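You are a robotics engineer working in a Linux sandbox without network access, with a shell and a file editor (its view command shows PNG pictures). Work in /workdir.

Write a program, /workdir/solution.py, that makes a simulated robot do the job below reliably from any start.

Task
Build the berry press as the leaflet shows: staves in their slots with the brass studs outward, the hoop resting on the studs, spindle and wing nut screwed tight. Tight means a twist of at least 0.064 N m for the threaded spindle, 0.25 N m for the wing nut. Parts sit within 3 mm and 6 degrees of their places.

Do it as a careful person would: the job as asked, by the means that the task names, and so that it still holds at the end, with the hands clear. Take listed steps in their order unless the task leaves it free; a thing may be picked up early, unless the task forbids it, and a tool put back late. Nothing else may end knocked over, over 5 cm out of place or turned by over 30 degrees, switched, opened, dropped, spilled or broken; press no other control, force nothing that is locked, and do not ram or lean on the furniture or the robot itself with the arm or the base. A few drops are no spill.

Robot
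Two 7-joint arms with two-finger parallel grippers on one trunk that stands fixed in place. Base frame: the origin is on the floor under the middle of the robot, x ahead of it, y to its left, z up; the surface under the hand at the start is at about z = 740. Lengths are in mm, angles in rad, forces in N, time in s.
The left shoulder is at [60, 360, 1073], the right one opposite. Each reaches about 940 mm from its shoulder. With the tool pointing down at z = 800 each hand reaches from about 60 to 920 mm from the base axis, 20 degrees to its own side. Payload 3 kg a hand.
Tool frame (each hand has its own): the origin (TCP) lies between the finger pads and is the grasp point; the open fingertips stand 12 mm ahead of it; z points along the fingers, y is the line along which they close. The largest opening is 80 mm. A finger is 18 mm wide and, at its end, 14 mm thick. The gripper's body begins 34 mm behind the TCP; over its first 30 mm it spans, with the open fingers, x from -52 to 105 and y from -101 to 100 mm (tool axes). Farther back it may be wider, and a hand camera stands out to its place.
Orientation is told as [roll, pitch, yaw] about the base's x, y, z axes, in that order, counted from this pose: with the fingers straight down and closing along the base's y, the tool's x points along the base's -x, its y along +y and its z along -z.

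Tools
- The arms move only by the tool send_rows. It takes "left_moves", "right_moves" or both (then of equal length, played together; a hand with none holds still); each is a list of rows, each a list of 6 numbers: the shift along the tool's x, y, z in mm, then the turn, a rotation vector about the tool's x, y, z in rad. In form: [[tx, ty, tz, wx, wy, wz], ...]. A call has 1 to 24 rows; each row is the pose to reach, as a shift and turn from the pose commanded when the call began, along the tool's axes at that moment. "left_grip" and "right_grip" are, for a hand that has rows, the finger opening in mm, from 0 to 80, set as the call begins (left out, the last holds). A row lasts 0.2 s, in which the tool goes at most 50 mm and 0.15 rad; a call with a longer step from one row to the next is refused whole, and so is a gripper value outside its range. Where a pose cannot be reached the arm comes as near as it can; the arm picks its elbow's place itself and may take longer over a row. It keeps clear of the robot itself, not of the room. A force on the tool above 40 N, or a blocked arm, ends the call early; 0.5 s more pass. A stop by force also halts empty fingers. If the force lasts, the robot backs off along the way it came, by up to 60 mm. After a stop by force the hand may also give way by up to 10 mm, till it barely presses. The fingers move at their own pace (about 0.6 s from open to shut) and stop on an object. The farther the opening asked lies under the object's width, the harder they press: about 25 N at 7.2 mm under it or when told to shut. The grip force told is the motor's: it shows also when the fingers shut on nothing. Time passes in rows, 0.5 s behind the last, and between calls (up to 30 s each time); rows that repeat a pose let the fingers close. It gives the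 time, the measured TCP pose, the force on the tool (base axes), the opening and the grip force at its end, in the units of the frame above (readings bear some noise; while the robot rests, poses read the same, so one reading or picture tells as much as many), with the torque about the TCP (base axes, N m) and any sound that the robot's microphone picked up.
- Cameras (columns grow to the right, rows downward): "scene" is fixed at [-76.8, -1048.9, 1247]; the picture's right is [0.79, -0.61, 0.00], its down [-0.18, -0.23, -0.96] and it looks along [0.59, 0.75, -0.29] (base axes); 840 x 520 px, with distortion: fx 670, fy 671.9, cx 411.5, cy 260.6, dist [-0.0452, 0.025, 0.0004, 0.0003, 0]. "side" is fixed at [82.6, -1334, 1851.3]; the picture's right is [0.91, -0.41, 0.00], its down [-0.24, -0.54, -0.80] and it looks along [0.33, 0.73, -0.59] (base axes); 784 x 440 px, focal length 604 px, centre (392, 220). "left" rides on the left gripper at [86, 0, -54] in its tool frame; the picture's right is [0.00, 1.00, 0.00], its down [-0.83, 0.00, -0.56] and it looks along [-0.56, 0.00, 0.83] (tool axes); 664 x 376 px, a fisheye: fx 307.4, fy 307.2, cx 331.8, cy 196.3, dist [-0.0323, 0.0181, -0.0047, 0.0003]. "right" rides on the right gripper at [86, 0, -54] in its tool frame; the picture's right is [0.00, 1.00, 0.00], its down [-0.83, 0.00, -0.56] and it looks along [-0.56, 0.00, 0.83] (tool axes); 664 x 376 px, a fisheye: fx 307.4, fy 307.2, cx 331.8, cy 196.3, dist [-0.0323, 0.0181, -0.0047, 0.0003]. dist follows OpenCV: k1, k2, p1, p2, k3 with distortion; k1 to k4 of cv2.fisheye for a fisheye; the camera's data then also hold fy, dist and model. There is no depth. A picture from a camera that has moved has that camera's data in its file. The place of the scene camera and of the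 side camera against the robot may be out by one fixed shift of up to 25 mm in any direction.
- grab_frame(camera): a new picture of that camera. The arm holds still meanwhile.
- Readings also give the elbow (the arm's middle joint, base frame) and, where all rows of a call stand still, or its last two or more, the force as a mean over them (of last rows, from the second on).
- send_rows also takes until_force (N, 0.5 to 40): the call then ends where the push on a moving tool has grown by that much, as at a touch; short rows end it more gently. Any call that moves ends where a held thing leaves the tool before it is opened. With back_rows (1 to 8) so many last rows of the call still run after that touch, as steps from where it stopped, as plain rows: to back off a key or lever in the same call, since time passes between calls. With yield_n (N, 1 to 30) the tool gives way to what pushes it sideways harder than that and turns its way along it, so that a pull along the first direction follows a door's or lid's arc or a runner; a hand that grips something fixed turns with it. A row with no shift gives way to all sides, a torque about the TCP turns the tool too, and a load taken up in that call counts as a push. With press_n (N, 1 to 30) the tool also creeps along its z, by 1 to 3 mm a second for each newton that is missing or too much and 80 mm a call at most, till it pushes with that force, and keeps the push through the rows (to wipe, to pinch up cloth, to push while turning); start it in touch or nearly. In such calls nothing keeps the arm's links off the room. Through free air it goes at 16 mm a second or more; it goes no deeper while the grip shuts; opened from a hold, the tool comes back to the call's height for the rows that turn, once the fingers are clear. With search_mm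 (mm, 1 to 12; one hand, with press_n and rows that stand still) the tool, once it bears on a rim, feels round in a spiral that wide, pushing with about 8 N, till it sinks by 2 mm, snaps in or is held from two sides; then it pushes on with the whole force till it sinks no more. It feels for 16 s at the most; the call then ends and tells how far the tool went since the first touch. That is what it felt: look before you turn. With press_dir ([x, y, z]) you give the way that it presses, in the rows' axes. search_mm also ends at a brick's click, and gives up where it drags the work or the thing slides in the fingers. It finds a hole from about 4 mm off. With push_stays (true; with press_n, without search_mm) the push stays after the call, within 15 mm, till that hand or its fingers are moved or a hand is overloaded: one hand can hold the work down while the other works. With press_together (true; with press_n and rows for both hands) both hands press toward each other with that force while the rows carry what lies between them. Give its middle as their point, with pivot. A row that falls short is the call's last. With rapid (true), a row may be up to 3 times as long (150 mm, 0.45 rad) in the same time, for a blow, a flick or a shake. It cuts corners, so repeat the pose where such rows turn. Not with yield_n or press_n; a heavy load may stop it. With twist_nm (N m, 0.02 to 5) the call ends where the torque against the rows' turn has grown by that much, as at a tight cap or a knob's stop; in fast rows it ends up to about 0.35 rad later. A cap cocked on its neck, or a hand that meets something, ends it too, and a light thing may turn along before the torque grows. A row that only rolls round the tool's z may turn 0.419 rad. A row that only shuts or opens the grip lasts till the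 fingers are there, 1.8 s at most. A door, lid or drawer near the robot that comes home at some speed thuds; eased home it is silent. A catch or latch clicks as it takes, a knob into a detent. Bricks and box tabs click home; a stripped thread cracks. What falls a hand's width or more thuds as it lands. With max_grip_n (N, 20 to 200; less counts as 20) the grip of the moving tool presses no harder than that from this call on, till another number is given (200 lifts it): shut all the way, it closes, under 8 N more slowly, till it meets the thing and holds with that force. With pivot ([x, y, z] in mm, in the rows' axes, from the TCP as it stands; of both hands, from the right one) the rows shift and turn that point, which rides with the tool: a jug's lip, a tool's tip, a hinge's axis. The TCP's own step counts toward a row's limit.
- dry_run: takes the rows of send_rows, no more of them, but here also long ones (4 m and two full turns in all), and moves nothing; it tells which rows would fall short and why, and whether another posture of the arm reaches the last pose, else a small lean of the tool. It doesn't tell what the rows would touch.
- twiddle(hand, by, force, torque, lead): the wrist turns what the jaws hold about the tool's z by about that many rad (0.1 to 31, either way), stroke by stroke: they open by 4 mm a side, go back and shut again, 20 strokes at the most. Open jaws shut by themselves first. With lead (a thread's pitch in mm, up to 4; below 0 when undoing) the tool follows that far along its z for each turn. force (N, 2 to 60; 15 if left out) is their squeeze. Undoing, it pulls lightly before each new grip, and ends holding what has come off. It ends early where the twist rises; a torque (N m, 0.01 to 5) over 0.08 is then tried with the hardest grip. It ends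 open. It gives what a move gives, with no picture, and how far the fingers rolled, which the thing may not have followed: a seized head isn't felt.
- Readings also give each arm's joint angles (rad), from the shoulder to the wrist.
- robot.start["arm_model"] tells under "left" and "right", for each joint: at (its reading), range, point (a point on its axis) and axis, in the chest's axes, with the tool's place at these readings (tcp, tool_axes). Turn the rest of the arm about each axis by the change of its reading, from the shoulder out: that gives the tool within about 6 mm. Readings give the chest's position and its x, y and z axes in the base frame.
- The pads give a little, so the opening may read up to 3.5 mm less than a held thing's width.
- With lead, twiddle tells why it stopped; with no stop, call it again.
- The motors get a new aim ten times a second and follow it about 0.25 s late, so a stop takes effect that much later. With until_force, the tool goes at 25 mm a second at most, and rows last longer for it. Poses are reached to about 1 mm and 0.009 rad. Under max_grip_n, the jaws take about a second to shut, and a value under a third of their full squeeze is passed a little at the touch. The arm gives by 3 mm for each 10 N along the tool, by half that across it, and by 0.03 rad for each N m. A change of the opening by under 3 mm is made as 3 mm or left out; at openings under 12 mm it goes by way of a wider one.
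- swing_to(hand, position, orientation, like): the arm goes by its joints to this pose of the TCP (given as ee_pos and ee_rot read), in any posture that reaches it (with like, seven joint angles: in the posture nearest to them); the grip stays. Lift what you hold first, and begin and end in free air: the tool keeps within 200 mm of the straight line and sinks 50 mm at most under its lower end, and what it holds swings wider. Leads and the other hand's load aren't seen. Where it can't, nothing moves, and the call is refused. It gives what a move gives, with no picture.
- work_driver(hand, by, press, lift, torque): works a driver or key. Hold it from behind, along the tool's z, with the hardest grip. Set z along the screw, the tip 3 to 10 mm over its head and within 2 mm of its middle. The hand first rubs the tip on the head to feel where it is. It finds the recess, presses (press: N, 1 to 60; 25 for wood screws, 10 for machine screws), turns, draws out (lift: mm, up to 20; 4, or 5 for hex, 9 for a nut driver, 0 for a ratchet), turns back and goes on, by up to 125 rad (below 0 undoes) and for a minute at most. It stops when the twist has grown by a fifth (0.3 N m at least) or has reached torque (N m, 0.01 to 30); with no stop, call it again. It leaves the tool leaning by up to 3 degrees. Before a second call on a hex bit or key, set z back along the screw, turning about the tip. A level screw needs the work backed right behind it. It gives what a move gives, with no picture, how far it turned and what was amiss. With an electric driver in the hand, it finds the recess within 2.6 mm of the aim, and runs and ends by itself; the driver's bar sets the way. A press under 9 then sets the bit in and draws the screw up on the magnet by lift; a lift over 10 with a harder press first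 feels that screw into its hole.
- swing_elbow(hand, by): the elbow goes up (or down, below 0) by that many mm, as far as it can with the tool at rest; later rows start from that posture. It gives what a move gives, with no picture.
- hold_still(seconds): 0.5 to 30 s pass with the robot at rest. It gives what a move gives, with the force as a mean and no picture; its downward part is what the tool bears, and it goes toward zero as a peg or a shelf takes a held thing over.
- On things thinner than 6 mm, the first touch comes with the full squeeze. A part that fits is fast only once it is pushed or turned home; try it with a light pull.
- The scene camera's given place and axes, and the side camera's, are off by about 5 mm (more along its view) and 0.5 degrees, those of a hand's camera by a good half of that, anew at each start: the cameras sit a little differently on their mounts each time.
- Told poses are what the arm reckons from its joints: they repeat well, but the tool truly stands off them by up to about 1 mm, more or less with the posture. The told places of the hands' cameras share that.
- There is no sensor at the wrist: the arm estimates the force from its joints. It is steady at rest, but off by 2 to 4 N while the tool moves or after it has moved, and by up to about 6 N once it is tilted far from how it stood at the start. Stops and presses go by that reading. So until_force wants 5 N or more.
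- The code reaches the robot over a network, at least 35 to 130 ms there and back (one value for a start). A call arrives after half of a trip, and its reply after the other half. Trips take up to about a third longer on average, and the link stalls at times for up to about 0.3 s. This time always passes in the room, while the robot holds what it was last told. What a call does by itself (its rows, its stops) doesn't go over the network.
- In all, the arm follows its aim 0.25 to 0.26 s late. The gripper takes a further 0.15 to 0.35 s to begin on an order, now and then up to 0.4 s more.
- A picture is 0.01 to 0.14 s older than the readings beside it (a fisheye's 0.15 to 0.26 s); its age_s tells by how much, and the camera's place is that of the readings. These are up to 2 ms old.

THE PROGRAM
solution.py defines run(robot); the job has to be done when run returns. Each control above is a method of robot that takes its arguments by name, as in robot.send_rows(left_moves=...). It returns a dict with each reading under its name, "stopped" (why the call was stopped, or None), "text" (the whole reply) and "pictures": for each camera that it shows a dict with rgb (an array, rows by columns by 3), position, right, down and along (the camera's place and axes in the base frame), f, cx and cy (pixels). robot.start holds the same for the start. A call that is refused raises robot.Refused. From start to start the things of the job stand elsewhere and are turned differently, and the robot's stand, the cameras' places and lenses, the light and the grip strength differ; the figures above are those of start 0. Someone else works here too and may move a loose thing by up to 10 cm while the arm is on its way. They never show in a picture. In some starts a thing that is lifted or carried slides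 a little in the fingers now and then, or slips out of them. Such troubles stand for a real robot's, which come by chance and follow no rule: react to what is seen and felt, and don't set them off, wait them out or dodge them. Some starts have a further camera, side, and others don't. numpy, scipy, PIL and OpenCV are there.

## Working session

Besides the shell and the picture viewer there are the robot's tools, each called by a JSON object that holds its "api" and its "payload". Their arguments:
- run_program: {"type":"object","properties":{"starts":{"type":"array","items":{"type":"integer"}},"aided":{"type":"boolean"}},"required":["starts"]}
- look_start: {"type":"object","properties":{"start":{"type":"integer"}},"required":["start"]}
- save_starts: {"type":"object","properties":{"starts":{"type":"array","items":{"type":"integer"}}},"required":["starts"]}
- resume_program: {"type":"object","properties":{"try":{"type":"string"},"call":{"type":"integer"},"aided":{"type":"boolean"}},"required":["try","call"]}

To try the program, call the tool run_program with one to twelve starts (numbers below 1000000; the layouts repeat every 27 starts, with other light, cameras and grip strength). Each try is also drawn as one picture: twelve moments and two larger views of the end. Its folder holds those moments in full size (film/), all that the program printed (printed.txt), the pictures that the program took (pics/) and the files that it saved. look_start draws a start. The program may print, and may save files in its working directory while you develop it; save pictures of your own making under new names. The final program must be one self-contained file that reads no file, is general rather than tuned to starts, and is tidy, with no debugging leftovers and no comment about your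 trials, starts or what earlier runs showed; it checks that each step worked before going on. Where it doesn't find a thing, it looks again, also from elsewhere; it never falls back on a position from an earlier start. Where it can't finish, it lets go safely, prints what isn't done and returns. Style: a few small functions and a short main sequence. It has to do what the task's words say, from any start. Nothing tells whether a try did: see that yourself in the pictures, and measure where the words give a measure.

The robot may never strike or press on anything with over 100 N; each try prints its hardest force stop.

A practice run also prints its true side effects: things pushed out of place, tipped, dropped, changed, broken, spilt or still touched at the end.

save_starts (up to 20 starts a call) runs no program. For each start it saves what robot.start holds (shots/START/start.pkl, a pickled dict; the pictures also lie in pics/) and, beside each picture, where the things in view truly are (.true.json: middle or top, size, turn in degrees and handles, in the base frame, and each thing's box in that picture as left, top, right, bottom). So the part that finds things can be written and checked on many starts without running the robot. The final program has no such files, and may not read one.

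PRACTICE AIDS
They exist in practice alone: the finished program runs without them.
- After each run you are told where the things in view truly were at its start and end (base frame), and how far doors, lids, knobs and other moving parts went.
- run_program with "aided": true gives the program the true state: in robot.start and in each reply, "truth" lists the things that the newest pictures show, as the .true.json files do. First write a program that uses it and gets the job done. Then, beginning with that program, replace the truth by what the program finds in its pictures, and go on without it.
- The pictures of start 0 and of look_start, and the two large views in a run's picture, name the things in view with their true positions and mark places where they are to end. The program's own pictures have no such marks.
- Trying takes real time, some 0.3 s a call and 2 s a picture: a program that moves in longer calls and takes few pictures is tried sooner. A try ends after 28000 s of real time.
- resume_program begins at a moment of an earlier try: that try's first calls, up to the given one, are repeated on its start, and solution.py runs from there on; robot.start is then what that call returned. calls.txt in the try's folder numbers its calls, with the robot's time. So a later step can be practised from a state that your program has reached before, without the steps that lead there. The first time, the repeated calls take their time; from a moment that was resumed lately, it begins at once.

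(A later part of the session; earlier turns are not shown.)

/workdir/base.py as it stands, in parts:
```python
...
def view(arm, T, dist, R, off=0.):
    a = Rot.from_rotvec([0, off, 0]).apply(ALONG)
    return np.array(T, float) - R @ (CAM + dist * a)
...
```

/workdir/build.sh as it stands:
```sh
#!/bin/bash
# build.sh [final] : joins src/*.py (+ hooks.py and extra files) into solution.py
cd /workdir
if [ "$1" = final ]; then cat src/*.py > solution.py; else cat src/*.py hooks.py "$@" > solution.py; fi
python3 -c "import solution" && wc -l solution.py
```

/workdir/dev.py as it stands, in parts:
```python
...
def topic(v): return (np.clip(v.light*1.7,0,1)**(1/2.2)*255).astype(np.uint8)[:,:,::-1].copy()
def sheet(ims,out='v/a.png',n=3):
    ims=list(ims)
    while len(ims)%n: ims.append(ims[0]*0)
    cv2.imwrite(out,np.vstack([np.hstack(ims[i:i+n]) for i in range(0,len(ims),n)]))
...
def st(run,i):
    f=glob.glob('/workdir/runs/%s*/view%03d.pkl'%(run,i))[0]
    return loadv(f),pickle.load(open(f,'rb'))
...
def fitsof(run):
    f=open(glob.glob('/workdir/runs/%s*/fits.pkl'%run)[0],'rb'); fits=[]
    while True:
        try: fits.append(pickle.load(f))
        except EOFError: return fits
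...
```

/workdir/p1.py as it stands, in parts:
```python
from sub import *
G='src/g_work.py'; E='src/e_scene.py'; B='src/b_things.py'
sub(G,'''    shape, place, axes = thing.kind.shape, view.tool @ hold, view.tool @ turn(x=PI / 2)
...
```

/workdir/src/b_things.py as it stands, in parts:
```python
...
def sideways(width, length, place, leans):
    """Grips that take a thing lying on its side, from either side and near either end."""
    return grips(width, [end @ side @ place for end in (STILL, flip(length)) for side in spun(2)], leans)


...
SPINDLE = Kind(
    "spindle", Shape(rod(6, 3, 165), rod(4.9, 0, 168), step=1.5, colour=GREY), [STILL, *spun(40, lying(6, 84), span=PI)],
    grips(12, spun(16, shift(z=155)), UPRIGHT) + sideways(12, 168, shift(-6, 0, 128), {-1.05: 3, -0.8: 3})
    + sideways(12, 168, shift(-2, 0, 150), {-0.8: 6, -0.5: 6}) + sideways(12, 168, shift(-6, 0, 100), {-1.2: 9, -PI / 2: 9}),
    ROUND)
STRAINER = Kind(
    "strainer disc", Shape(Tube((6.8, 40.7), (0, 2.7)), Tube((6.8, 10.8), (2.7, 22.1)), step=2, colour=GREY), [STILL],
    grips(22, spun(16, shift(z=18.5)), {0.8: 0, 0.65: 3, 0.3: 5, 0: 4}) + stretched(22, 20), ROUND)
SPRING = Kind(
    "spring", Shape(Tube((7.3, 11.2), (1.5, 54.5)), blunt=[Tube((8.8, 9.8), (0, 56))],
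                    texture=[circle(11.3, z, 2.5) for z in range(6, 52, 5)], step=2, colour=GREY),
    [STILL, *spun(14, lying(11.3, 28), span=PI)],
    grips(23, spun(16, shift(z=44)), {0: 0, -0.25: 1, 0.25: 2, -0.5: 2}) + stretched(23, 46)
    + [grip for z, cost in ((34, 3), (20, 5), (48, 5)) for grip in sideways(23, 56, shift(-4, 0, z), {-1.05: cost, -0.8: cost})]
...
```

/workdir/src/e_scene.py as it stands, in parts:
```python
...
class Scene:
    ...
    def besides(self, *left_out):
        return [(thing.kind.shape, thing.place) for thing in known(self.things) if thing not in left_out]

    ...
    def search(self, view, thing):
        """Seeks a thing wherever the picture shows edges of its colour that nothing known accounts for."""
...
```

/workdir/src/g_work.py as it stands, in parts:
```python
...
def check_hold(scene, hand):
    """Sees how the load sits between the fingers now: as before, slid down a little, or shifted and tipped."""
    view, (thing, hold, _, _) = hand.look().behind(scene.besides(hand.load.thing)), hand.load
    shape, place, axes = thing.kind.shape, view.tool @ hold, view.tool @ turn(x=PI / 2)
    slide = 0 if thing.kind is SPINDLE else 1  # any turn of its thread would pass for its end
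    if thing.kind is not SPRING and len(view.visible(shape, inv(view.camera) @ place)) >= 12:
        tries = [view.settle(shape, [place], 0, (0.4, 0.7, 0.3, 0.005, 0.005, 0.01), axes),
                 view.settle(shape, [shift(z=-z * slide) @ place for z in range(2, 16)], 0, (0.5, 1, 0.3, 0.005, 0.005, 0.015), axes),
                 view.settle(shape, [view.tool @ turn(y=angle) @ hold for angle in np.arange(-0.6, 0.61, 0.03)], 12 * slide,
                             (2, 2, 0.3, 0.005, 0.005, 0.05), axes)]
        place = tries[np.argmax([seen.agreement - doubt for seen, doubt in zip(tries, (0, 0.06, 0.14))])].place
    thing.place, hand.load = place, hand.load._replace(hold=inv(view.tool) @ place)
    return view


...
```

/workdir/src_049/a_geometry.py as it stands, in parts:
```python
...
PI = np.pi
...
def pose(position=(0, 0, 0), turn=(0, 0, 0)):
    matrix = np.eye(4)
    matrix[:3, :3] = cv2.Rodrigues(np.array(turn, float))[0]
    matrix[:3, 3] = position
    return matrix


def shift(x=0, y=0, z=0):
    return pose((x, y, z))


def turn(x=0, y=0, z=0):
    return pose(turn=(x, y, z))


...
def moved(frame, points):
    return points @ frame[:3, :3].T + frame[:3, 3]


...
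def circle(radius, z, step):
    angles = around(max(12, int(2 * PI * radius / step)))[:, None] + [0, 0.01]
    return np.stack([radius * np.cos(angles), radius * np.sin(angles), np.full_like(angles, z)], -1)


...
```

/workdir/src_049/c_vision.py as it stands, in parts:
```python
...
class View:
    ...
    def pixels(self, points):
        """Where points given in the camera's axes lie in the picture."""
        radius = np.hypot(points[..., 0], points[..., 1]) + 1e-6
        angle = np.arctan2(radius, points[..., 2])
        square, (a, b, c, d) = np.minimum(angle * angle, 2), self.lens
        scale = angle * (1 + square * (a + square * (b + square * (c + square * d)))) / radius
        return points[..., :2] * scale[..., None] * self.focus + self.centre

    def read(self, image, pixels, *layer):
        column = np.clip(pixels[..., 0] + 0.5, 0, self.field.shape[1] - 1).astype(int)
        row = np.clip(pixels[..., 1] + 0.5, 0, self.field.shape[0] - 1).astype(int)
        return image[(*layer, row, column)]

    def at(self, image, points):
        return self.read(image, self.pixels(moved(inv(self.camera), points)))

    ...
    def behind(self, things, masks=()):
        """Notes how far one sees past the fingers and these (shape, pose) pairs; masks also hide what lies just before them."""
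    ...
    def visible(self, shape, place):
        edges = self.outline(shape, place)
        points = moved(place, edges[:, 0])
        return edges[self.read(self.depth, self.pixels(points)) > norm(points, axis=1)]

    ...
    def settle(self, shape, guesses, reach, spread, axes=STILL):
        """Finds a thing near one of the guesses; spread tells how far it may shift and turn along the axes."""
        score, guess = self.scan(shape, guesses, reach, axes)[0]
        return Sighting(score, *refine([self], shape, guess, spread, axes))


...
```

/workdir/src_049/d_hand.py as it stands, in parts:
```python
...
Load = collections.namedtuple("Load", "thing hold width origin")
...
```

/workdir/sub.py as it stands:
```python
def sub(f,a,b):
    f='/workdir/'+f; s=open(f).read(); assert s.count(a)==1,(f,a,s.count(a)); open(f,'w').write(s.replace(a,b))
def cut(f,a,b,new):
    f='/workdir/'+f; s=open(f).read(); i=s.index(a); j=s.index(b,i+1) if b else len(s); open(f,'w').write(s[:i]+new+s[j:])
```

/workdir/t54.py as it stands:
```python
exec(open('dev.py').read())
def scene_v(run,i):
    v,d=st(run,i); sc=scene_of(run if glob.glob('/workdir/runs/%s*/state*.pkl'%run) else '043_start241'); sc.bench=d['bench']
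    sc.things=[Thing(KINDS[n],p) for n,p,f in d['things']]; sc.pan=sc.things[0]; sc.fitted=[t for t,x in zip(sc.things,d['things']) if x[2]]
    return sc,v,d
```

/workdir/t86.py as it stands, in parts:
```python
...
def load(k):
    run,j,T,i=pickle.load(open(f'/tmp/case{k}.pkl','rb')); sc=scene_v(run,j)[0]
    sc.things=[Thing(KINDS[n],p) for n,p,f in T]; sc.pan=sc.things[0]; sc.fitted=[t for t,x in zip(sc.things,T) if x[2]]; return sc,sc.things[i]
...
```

```bash
cd /workdir && for s in 285 283 292 286 288; do echo "## $s"; sed -n '/=== spindle/,/twid/p' runs/053_start$s/log.txt | grep -E "SOUND|send|steer|hold|lowered|took" | sed -E 's/ +/ /g; s/\[([0-9]+) [0-9]+s\]/\1/; s/ rot .*//; s/\{.*//; s/the push.*grew[^[]*//; s/\(the readings are from after the stop\)//' | cut -c1-120 | head -42; done
```

```text
## 285
102 took, opening 11.5 off [-0.6 0. -0.4 0. 0.1 0. ]
106 hold v24 0.50/0.51/0.63 d [-0.3 -0.3 0.5] [ 0.2 -0.4 -0. ]
109 ! send r F touch [607.3, -17.7, 926.7] [-1.8, 1.4, 0.7] 11.5 
110 SOUND 1.1
114 hold v25 0.51/0.51/0.62 d [0.3 0.2 0.2] [-0.1 0.1 0. ]
118 steer miss [ 0.08 0.06 -0.3 ]
122 hold v26 0.49/0.50/0.56 d [0.1 0.2 0.1] [-0.1 -0. 0. ]
123 steer miss [-0.24 -0.08 -0.55]
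127 hold v27 0.56/0.58/0.63 d [ 2.6 0.2 -0.3] [-0.1 1.4 0. ]
129 steer miss [-0.08 -0.28 0.01]
130 ! send r F touch [625.7, -15.5, 922.5] [4.0, 4.2, -3.3] 11.5 
130 lowered True height -1.3
135 ! hold r [624.3, -18.4, 980.1] [0.2, 2.5, 1.1] 25.6 
160 took, opening 10.9 off [-0.1 0. 2.2 0. 0.1 0. ]
164 hold v34 0.68/0.72/0.70 d [ 0. 0.1 -0.5] [ 0. -0.1 0. ]
167 ! send r F touch [694.7, -333.4, 762.8] [-0.2, 1.1, 0.3] 10.9 
176 took, opening 10.5 off [-2.4 0. 4.2 0. 0. 0. ]
180 hold v36 0.51/0.51/0.29 d [-0.2 0.4 0.7] [-0.1 -0.1 0.1]
183 ! send r F touch [611.2, -27.5, 903.7] [-0.7, 0.5, 0.5] 10.7 
184 SOUND -2.4
188 hold v37 0.63/0.63/0.39 d [-0. 0.7 0.2] [-0.1 0. 0.2]
194 steer miss [-0.09 0.09 0.05]
195 ! send r F touch [629.7, -28.3, 904.1] [-1.9, 0.5, 0.8] 10.7 
198 hold v38 0.63/0.67/0.43 d [0. 0.2 0. ] [-0. 0.1 0.1]
204 steer miss [0.47 0.3 0.17]
205 ! send r F touch [629.5, -29.8, 903.6] [-1.6, 0.7, -0.8] 10.7 
208 hold v39 0.58/0.61/0.55 d [-0. 0.1 0.1] [-0. 0. 0.1]
214 steer miss [ 0.07 -0.08 -0.02]
215 ! send r F touch [627.7, -26.0, 899.5] [1.6, 3.9, -1.0] 10.8 
215 lowered True height -0.1
226 steer miss [-0.04 0.19 0.26]
## 283
77 took, opening 11.6 off [ 0.4 0. 0.4 0. -0. 0. ]
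81 hold v18 0.73/0.73/0.71 d [1.4 0.1 0. ] [ 0.1 0.7 -0. ]
84 ! send r F touch [607.8, 51.9, 929.0] [0.1, -0.1, 0.3] 11.6 
85 SOUND 0.1
89 hold v19 0.74/0.74/0.74 d [ 0.2 0.1 -0. ] [-0. 0. 0.]
93 steer miss [-0.03 -0.19 0.01]
94 ! send r F touch [624.5, 53.5, 924.7] [2.8, 2.7, -3.7] 11.6 
94 lowered True height -0.5
104 steer miss [-0.04 -0.01 0.28]
## 292
90 took, opening 11.5 off [-0.7 0. -0.8 0. -0.1 0. ]
94 hold v21 0.70/0.70/0.71 d [ 2.7 0.3 -1.3] [-0.1 1.6 0. ]
97 ! send r F touch [631.8, -21.6, 926.9] [0.3, 2.0, -0.6] 11.5 
98 SOUND -1.2
102 hold v22 0.74/0.76/0.75 d [ 0.2 -0.1 -1.1] [ 0. 0.2 -0. ]
106 steer miss [ 0.04 0.21 -0.18]
107 ! send r F touch [651.0, -19.8, 922.9] [3.5, 7.1, -2.3] 11.5 
107 lowered True height 1.1
117 steer miss [ 0.01 -0.09 -0.35]
## 286
90 took, opening 11.5 off [-0.1 0. -0.6 -0. -0.2 0. ]
92 ! send r [696.9, -90.7, 1018.4] [2.1, -0.9, -1.1] 79.9 
93 lowered True height 95.3
117 took, opening 11.5 off [-0.1 0. -0.6 0. -0.3 0. ]
121 hold v26 0.77/0.77/0.76 d [1.2 0.1 0.1] [0.1 0.7 0. ]
124 ! send r F touch [611.2, 29.7, 928.7] [0.0, -0.6, -0.5] 11.5 
125 SOUND -1.7
129 hold v27 0.73/0.75/0.65 d [-0.1 -0.1 -1.2] [ 0. 0. -0.]
130 steer miss [-0.04 0.09 -0.13]
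131 lowered True height 0.5
140 steer miss [ 0.03 -0.24 -0.19]
## 288
89 took, opening 11.5 off [-0.6 0. -0.5 -0. 0.2 0. ]
91 ! send r [742.9, -161.9, 1018.0] [-0.6, 1.0, 0.7] 80.0 
92 lowered True height 94.5
116 took, opening 11.5 off [-0.4 0. -0.2 0. -0.1 0. ]
120 hold v26 0.83/0.82/0.84 d [ 0.2 -0.4 0.2] [0.2 0.2 0. ]
123 ! send r F touch [601.9, 60.6, 929.4] [-0.9, 0.1, 0.9] 11.5 
124 SOUND -1.7
128 hold v27 0.65/0.65/0.64 d [-0.3 0.4 -0.4] [-0.1 -0.1 -0. ]
130 steer miss [ 0.22 -0.04 -0.08]
131 lowered True height -0.7
141 steer miss [-0.14 -0.01 0.83]
```

```bash
cd /workdir && cat > t103.py <<'EOF'
from t54 import *
ims=[]
def crop(v,pt,half,label):
    c=v.pixels(moved(inv(v.camera),pt)); size=400; sc=size/2/half
    M=np.array([[-sc,0,size/2+sc*c[0]],[0,-sc,size/2+sc*c[1]]]); im=cv2.warpAffine(topic(v),M,(size,size),flags=cv2.INTER_CUBIC)
    cv2.putText(im,label,(4,16),0,.5,(0,255,255),1); return im
for run,i,z in (('053_start285',33,0),('053_start285',33,168),('053_start285',34,0),('053_start285',34,168),('053_start290',25,0),('053_start290',25,168),('053_start285',37,0),('053_start290',28,0)):
    sc,v,d=scene_v(run,i+1); th=[t for t in sc.things if t.kind is SPINDLE][0]; v=st(run,i)[0]
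    ims.append(crop(v,moved(th.place,np.array([0,0,z])),28,f'{run[-3:]} v{i} z{z}'))
sheet(ims,n=4)
EOF
python3 t103.py
```

```text
(no output)
```

View /workdir/v/a.png

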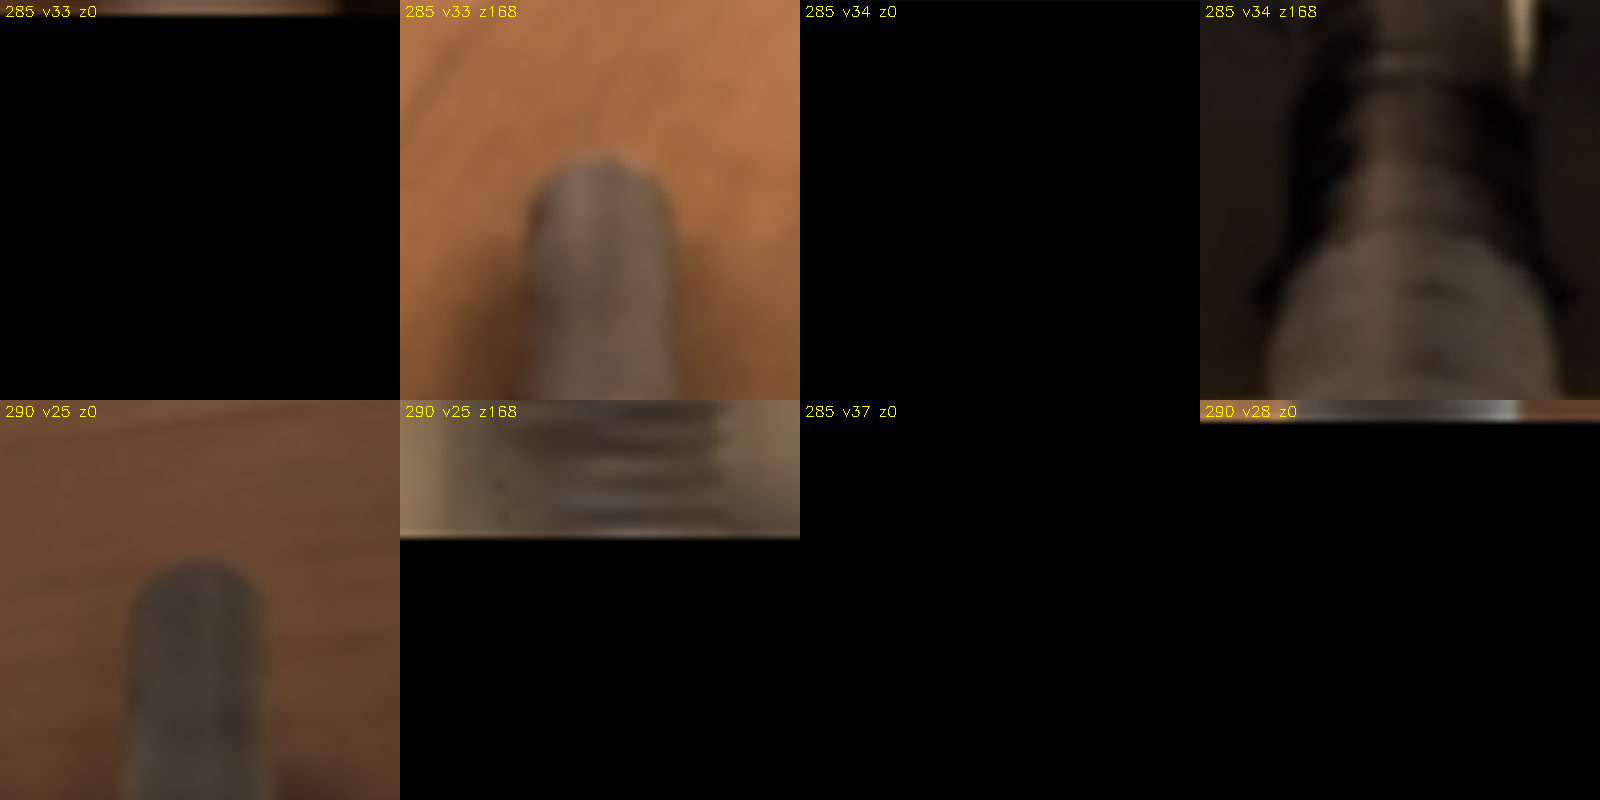

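```bash
cd /workdir && cat > t103.py <<'EOF'
from t54 import *
ims=[]
def crop(v,place,pt,half,label):
    c=v.pixels(moved(inv(v.camera)@place,np.array(pt))); size=400; sc=size/2/half
    M=np.array([[-sc,0,size/2+sc*c[0]],[0,-sc,size/2+sc*c[1]]]); im=cv2.warpAffine(topic(v),M,(size,size),flags=cv2.INTER_CUBIC)
    uv=v.pixels(moved(inv(v.camera)@place,v.visible(SPINDLE.shape,inv(v.camera)@place)[:,0]))
    for p in uv@M[:,:2].T+M[:,2]: cv2.circle(im,(int(p[0]*16),int(p[1]*16)),24,(0,255,0),-1,cv2.LINE_AA,4)
    cv2.putText(im,label,(4,16),0,.5,(0,255,255),1); return im
for run,i in (('053_start283',19),('053_start292',22),('053_start286',27),('053_start288',27),('053_start286',25),('053_start288',25),('053_start289',28),('053_start285',27)):
    f=[x for x in fitsof(run) if x[0]==i and x[1]=='spindle']; v=st(run,i)[0]
    ims.append(crop(v,f[0][2],(0,0,4),18,f'{run[-3:]} v{i}'))
sheet(ims,n=4)
EOF
python3 t103.py
```

```text
(no output)
```

View /workdir/v/a.png

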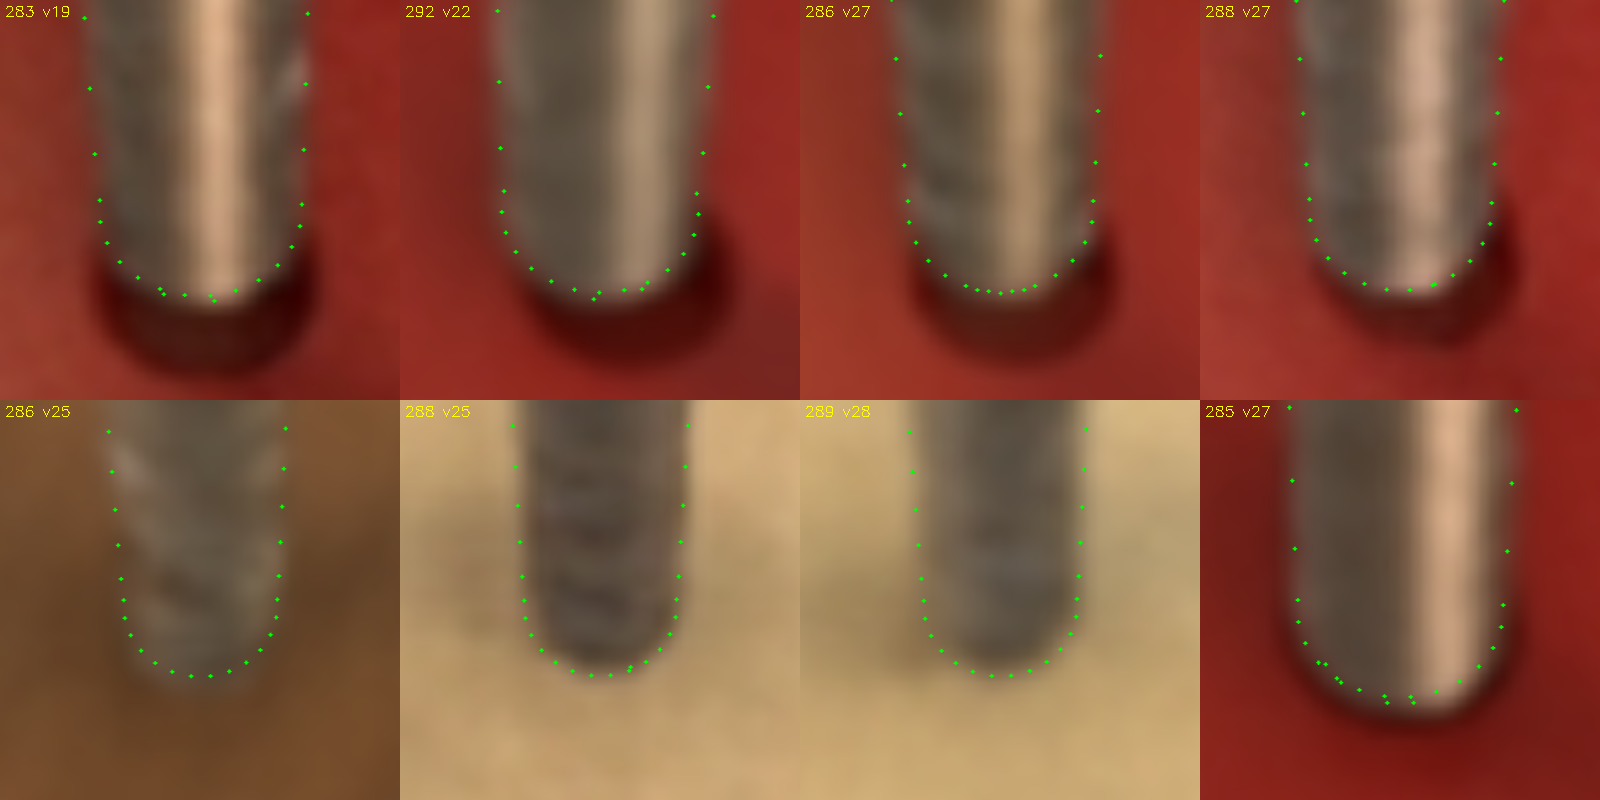

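```bash
cd /workdir && cat > t104.py <<'EOF'
from t54 import *
import re
runs=sorted(sum([glob.glob('runs/%s*/log.txt'%r) for r in ('053','047','044')],[]))[int(sys.argv[1])::2]
for f in runs:
    run=f.split('/')[1]; t=open(f).read()
    if '=== spindle' not in t: continue
    t=t.split('=== spindle')[1].split('twid')[0]
    t=t.split('took')[-1]
    vs=[int(x) for x in re.findall(r'hold v(\d+)',t)]
    if not vs or 'SLIDE' in t: continue
    out=[]; hold=None
    # nominal hold: from the grip
    sc,v,d=scene_v(run,vs[0]); th=[x for x in sc.things if x.kind is SPINDLE][0]
    hv,hd=st(run,vs[0]-1); f0=[x for x in fitsof(run) if x[0]==vs[0] and x[1]=='spindle'][0][2]
    h0=inv(v.tool)@f0; m=re.search(r'hold v\d+ (\S*) d \[(.*?)\] \[(.*?)\]',t); ag=[float(x) for x in m[1].split('/')]
    if np.argmax(np.array(ag)-(0,.06,.14))==0:
        dd=np.array(m[2].split(),float); rr=np.radians(np.array(m[3].split(),float)); p=h0[:3,3]-dd; h0=pose(turn=-rr)@h0; h0[:3,3]=p
    hold=h0
    for i in vs[:3]:
        sc,v,d=scene_v(run,i); th=[x for x in sc.things if x.kind is SPINDLE][0]; v.behind(sc.besides(th)); axes=v.tool@turn(x=PI/2)
        a=v.settle(SPINDLE.shape,[v.tool@hold],0,(0.4,0.7,0.3,0.005,0.005,0.01),axes)
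        b=v.settle(SPINDLE.shape,[v.tool@turn(y=x)@hold for x in np.arange(-.08,.081,.008)],0,(0.5,1,0.3,0.005,0.005,0.015),axes)
        tip=lambda s:(inv(h0)@inv(v.tool)@s.place)
        dx=lambda s:((inv(v.tool)@s.place)-h0)[[0,2],3]
        out.append('%.2f(%+.1f %+.1f) %.2f(%+.1f %+.1f)%s'%(a.agreement,*dx(a),b.agreement,*dx(b),'*' if b.agreement-.06>a.agreement else ' '))
        hold=inv(v.tool)@(b if b.agreement-.06>a.agreement else a).place
    print(run[:3],run[-3:],' | '.join(out),flush=True)
EOF
(python3 t104.py 0 > v/o0.txt &  python3 t104.py 1 > v/o1.txt; wait); cat v/o0.txt v/o1.txt | sort
```

```text
044 250 0.72(+2.2 -1.3) 0.73(+2.4 -1.5)  | 0.76(+2.5 -1.3) 0.76(+2.5 -1.3) 
044 251 0.74(+0.2 -0.3) 0.74(+0.2 -0.4)  | 0.74(+0.2 -0.2) 0.74(+0.2 -0.3) 
044 252 0.81(+2.1 -1.0) 0.79(+2.3 -1.2)  | 0.73(+2.3 -1.1) 0.61(+9.5 -2.9) 
044 253 0.61(-0.3 -0.0) 0.67(+2.8 -0.7)* | 0.73(+2.9 -0.6) 0.61(+9.9 -2.3) 
044 254 0.82(+1.2 -0.2) 0.80(+1.4 -0.4)  | 0.84(+1.3 -0.2) 0.72(+8.0 -2.5) 
044 255 0.77(+1.7 -1.1) 0.79(+2.1 -1.4)  | 0.74(+2.0 -1.3) 0.75(+2.1 -1.5) 
044 256 0.81(+2.1 -0.4) 0.80(+2.4 -0.6) 
044 257 0.66(+2.5 -1.1) 0.70(+2.9 -1.7)  | 0.72(+3.0 -1.5) 0.63(+8.6 -2.9) 
044 258 0.76(+2.2 -1.2) 0.78(+2.4 -1.5)  | 0.78(+2.3 -1.3) 0.69(+8.2 -2.9) 
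044 259 0.74(-2.3 -0.0) 0.75(-2.3 +0.0)  | 0.75(-2.4 +0.0) 0.50(+5.2 -1.8) 
044 260 0.53(+0.2 +0.5) 0.63(+5.4 -0.5)* | 0.63(+5.3 -0.5) 0.37(+10.8 -1.6) 
044 261 0.72(+1.3 -0.4) 0.71(+1.5 -0.9)  | 0.67(+0.6 -0.6) 0.65(+6.9 -0.4) 
047 262 0.71(+1.9 -1.2) 0.71(+2.1 -1.5)  | 0.77(+2.2 -1.3) 0.63(+9.0 -3.2) 
047 268 0.72(+1.6 -1.1) 0.71(+1.8 -1.3)  | 0.70(+1.7 -1.2) 0.71(+1.8 -1.4) 
047 271 0.70(+0.5 +0.0) 0.69(+0.7 -0.2)  | 0.69(+0.6 +0.0) 0.66(+5.9 +0.1) 
047 272 0.75(+1.8 -1.0) 0.75(+1.9 -1.2)  | 0.72(+1.9 -1.3) 0.59(+8.0 -2.9) 
047 274 0.68(-0.5 +0.2) 0.79(+2.8 -0.6)* | 0.75(+2.8 -0.6) 0.73(+2.9 -0.7)  | 0.76(+2.8 -0.6) 0.75(+2.9 -0.8) 
047 275 0.76(+2.1 -1.4) 0.83(+3.4 -2.0)* | 0.69(+3.9 -1.7) 0.63(+7.5 -2.8)  | 0.70(+3.9 -1.2) 0.55(+13.3 -4.3) 
047 276 0.64(+0.4 +0.2) 0.75(+2.9 -0.5)* | 0.70(+2.9 -0.5) 0.68(+2.9 -0.6) 
047 277 0.60(+0.2 -0.0) 0.60(+0.3 -0.2)  | 0.65(+0.2 -0.0) 0.59(+5.2 -1.4) 
047 278 0.77(+1.9 -0.7) 0.76(+2.0 -0.9)  | 0.74(+2.0 -0.8) 0.65(+7.5 -2.3) 
047 279 0.66(+0.7 -0.8) 0.76(+1.9 -1.2)* | 0.72(+1.9 -1.2) 0.72(+1.9 -1.3) 
047 280 0.70(+0.2 -0.1) 0.70(+0.2 -0.1)  | 0.68(+0.2 -0.1) 0.60(+6.9 -1.9) 
047 281 0.83(+1.7 -0.6) 0.82(+2.0 -0.9)  | 0.83(+1.7 -0.7) 0.57(+8.6 -2.6) 
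053 283 0.74(+1.4 -0.0) 0.72(+1.6 -0.4)  | 0.74(+1.5 -0.1) 0.75(+1.6 -0.2) 
053 285 0.53(-0.2 +0.7) 0.63(-4.8 +6.9)* | 0.69(-5.0 +7.2) 0.76(-6.7 +9.1)* | 0.72(-6.7 +8.9) 0.65(-4.2 +6.3) 
053 286 0.77(+1.2 +0.1) 0.76(+1.3 -0.1)  | 0.79(+1.3 +0.1) 0.80(+1.3 +0.1) 
053 288 0.83(+0.2 +0.2) 0.82(+0.3 +0.1)  | 0.80(+0.4 +0.4) 0.74(+0.7 -0.2) 
053 289 0.73(+0.5 +0.3) 0.71(+0.7 +0.1)  | 0.76(+0.6 +0.4) 0.68(+6.1 +0.5) 
053 290 0.65(-0.1 +0.4) 0.57(-5.8 +8.0)  | 0.65(-0.2 +0.9) 0.59(-6.0 +8.2) 
053 292 0.70(+2.7 -1.3) 0.69(+3.1 -1.8)  | 0.75(+3.2 -1.4) 0.74(+3.3 -1.7) 
```

```bash
cd /workdir && cat > p2.py <<'EOF'
from sub import *
G='src/g_work.py'; B='src/b_things.py'
cut(G,"    slide = 0 if thing.kind is SPINDLE","        place = tries[",'''    tipped = lambda most: [view.tool @ turn(y=angle) @ hold for angle in np.linspace(-most, most, 41)]
    slid, reach = [shift(z=-z) @ place for z in range(2, 16)], 12
    if thing.kind is SPINDLE:  # any turn of its thread would pass for its top, so only the lean of its foot can be told
        slid, reach = tipped(0.08 if view.at(view.field, place[:3, 3]) else 0), 0
    if thing.kind is not SPRING and len(view.visible(shape, inv(view.camera) @ place)) >= 12:
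        tries = [view.settle(shape, [place], 0, (0.4, 0.7, 0.3, 0.005, 0.005, 0.01), axes),
                 view.settle(shape, slid, 0, (0.5, 1, 0.3, 0.005, 0.005, 0.015), axes),
                 view.settle(shape, tipped(0.6), reach, (2, 2, 0.3, 0.005, 0.005, 0.05), axes)]
''')
sub(B,'''    + sideways(12, 168, shift(-2, 0, 150), {-0.8: 6, -0.5: 6}) + sideways(12, 168, shift(-6, 0, 100), {-1.2: 9, -PI / 2: 9}),
''','''    + sideways(12, 168, shift(-2, 0, 150), {-0.8: 6, -0.5: 6})
    + [grip for z, cost in ((100, 9), (130, 10), (162, 12))
       for grip in sideways(12, 168, shift(-6, 0, z), {-0.8: cost + 1, -1.2: cost, -PI / 2: cost, -1.95: cost + 1, -2.35: cost + 2})],
''')
EOF
python3 p2.py; sed -n '/^def check_hold/,/^def release/p' src/g_work.py; cat > t105.py <<'EOF'
from t54 import *
import re,types
runs=sorted(sum([glob.glob('runs/%s*/log.txt'%r) for r in ('053','047','044')],[]))[int(sys.argv[1])::2]
for f in runs:
    run=f.split('/')[1]; t=open(f).read()
    if '=== spindle' not in t: continue
    t=t.split('=== spindle')[1].split('twid')[0].split('took')[-1]
    vs=[int(x) for x in re.findall(r'hold v(\d+)',t)]
    if not vs or 'SLIDE' in t: continue
    out=[]; sc,v,d=scene_v(run,vs[0]); f0=[x for x in fitsof(run) if x[0]==vs[0] and x[1]=='spindle'][0][2]
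    h0=inv(v.tool)@f0; m=re.search(r'hold v\d+ (\S*) d \[(.*?)\] \[(.*?)\]',t); ag=[float(x) for x in m[1].split('/')]
    if np.argmax(np.array(ag)-(0,.06,.14))==0:
        dd=np.array(m[2].split(),float); rr=np.radians(np.array(m[3].split(),float)); p=h0[:3,3]-dd; h0=pose(turn=-rr)@h0; h0[:3,3]=p
    hold=h0
    for i in vs[:3]:
        sc,v,d=scene_v(run,i); th=[x for x in sc.things if x.kind is SPINDLE][0]
        h=types.SimpleNamespace(look=lambda:v,load=Load(th,hold,12,None)); check_hold(sc,h); hold=h.load.hold
        out.append('(%+.1f %+.1f %+.1f)'%tuple((hold-h0)[:3,3]))
    print(run[:3],run[-3:],' '.join(out),flush=True)
EOF
(python3 t105.py 0 > v/o0.txt &  python3 t105.py 1 > v/o1.txt; wait); cat v/o0.txt v/o1.txt | sort | paste - - | column -t -s$'\t'
```

```text
def check_hold(scene, hand):
    """Sees how the load sits between the fingers now: as before, slid down a little, or shifted and tipped."""
    view, (thing, hold, _, _) = hand.look().behind(scene.besides(hand.load.thing)), hand.load
    shape, place, axes = thing.kind.shape, view.tool @ hold, view.tool @ turn(x=PI / 2)
    tipped = lambda most: [view.tool @ turn(y=angle) @ hold for angle in np.linspace(-most, most, 41)]
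    slid, reach = [shift(z=-z) @ place for z in range(2, 16)], 12
    if thing.kind is SPINDLE:  # any turn of its thread would pass for its top, so only the lean of its foot can be told
        slid, reach = tipped(0.08 if view.at(view.field, place[:3, 3]) else 0), 0
    if thing.kind is not SPRING and len(view.visible(shape, inv(view.camera) @ place)) >= 12:
        tries = [view.settle(shape, [place], 0, (0.4, 0.7, 0.3, 0.005, 0.005, 0.01), axes),
                 view.settle(shape, slid, 0, (0.5, 1, 0.3, 0.005, 0.005, 0.015), axes),
                 view.settle(shape, tipped(0.6), reach, (2, 2, 0.3, 0.005, 0.005, 0.05), axes)]
        place = tries[np.argmax([seen.agreement - doubt for seen, doubt in zip(tries, (0, 0.06, 0.14))])].place
    thing.place, hand.load = place, hand.load._replace(hold=inv(view.tool) @ place)
    return view


def release(hand):bash: column: command not found
```

```bash
cd /workdir && cat v/o0.txt v/o1.txt | sort | paste - -
```

```text
044 250 (+2.2 +0.0 -1.3) (+2.5 -0.1 -1.3)	044 251 (+0.2 -0.1 -0.3) (+0.2 -0.1 -0.2)
044 252 (+2.1 -0.3 -1.0) (+2.3 -0.1 -1.1)	044 253 (+2.8 -0.0 -0.7) (+2.9 +0.1 -0.6)
044 254 (+1.2 -0.0 -0.2) (+1.3 -0.0 -0.2)	044 255 (+1.7 -0.5 -1.1) (+2.0 -0.3 -1.3)
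044 256 (+2.1 -0.0 -0.4)	044 257 (+2.5 +0.4 -1.1) (+3.0 +0.2 -1.5)
044 258 (+2.2 -0.6 -1.2) (+2.3 -0.4 -1.3)	044 259 (-2.3 +0.1 -0.0) (-2.4 +0.7 +0.0)
044 260 (+5.4 +0.3 -0.5) (+5.3 +0.1 -0.5)	044 261 (+1.3 -0.1 -0.4) (+0.6 -0.0 -0.6)
047 262 (+1.9 -0.1 -1.2) (+2.2 +0.0 -1.3)	047 268 (+1.6 -0.2 -1.1) (+1.7 -0.2 -1.2)
047 271 (+0.5 -0.1 +0.0) (+0.6 -0.1 +0.0)	047 272 (+1.8 +0.2 -1.0) (+1.9 +0.1 -1.3)
047 274 (+2.8 +0.1 -0.6) (+2.8 +0.1 -0.6) (+2.8 +0.1 -0.6)	047 275 (+3.4 -0.2 -2.0) (+3.5 -0.1 -1.7) (+3.7 -1.6 -1.4)
047 276 (+2.9 -0.3 -0.4) (+2.8 -0.2 -0.4)	047 277 (+0.2 -0.0 -0.0) (+0.2 +0.0 -0.0)
047 278 (+1.9 -0.4 -0.7) (+2.0 -0.4 -0.8)	047 279 (+1.9 +0.0 -1.2) (+1.9 -0.0 -1.2)
047 280 (+0.2 +0.0 -0.1) (+0.2 +0.1 -0.1)	047 281 (+1.7 -0.1 -0.6) (+1.7 -0.1 -0.7)
053 283 (+1.4 +0.1 -0.0) (+1.5 +0.2 -0.1)	053 285 (-0.2 +0.4 +0.7) (-0.2 +1.1 +0.9) (-0.2 +1.3 +1.1)
053 286 (+1.2 +0.1 +0.1) (+1.3 +0.1 +0.1)	053 288 (+0.2 -0.4 +0.2) (+0.4 +0.0 +0.4)
053 289 (+0.5 -0.1 +0.3) (+0.6 -0.0 +0.4)	053 290 (-0.1 +0.3 +0.4) (-0.2 +0.7 +0.9)
053 292 (+2.7 +0.3 -1.3) (+3.2 +0.2 -1.4)	
```

```bash
cd /workdir && ./build.sh final && cp -r src src_054 && cp solution.py final_054.py
```

```text
1503 solution.py
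```

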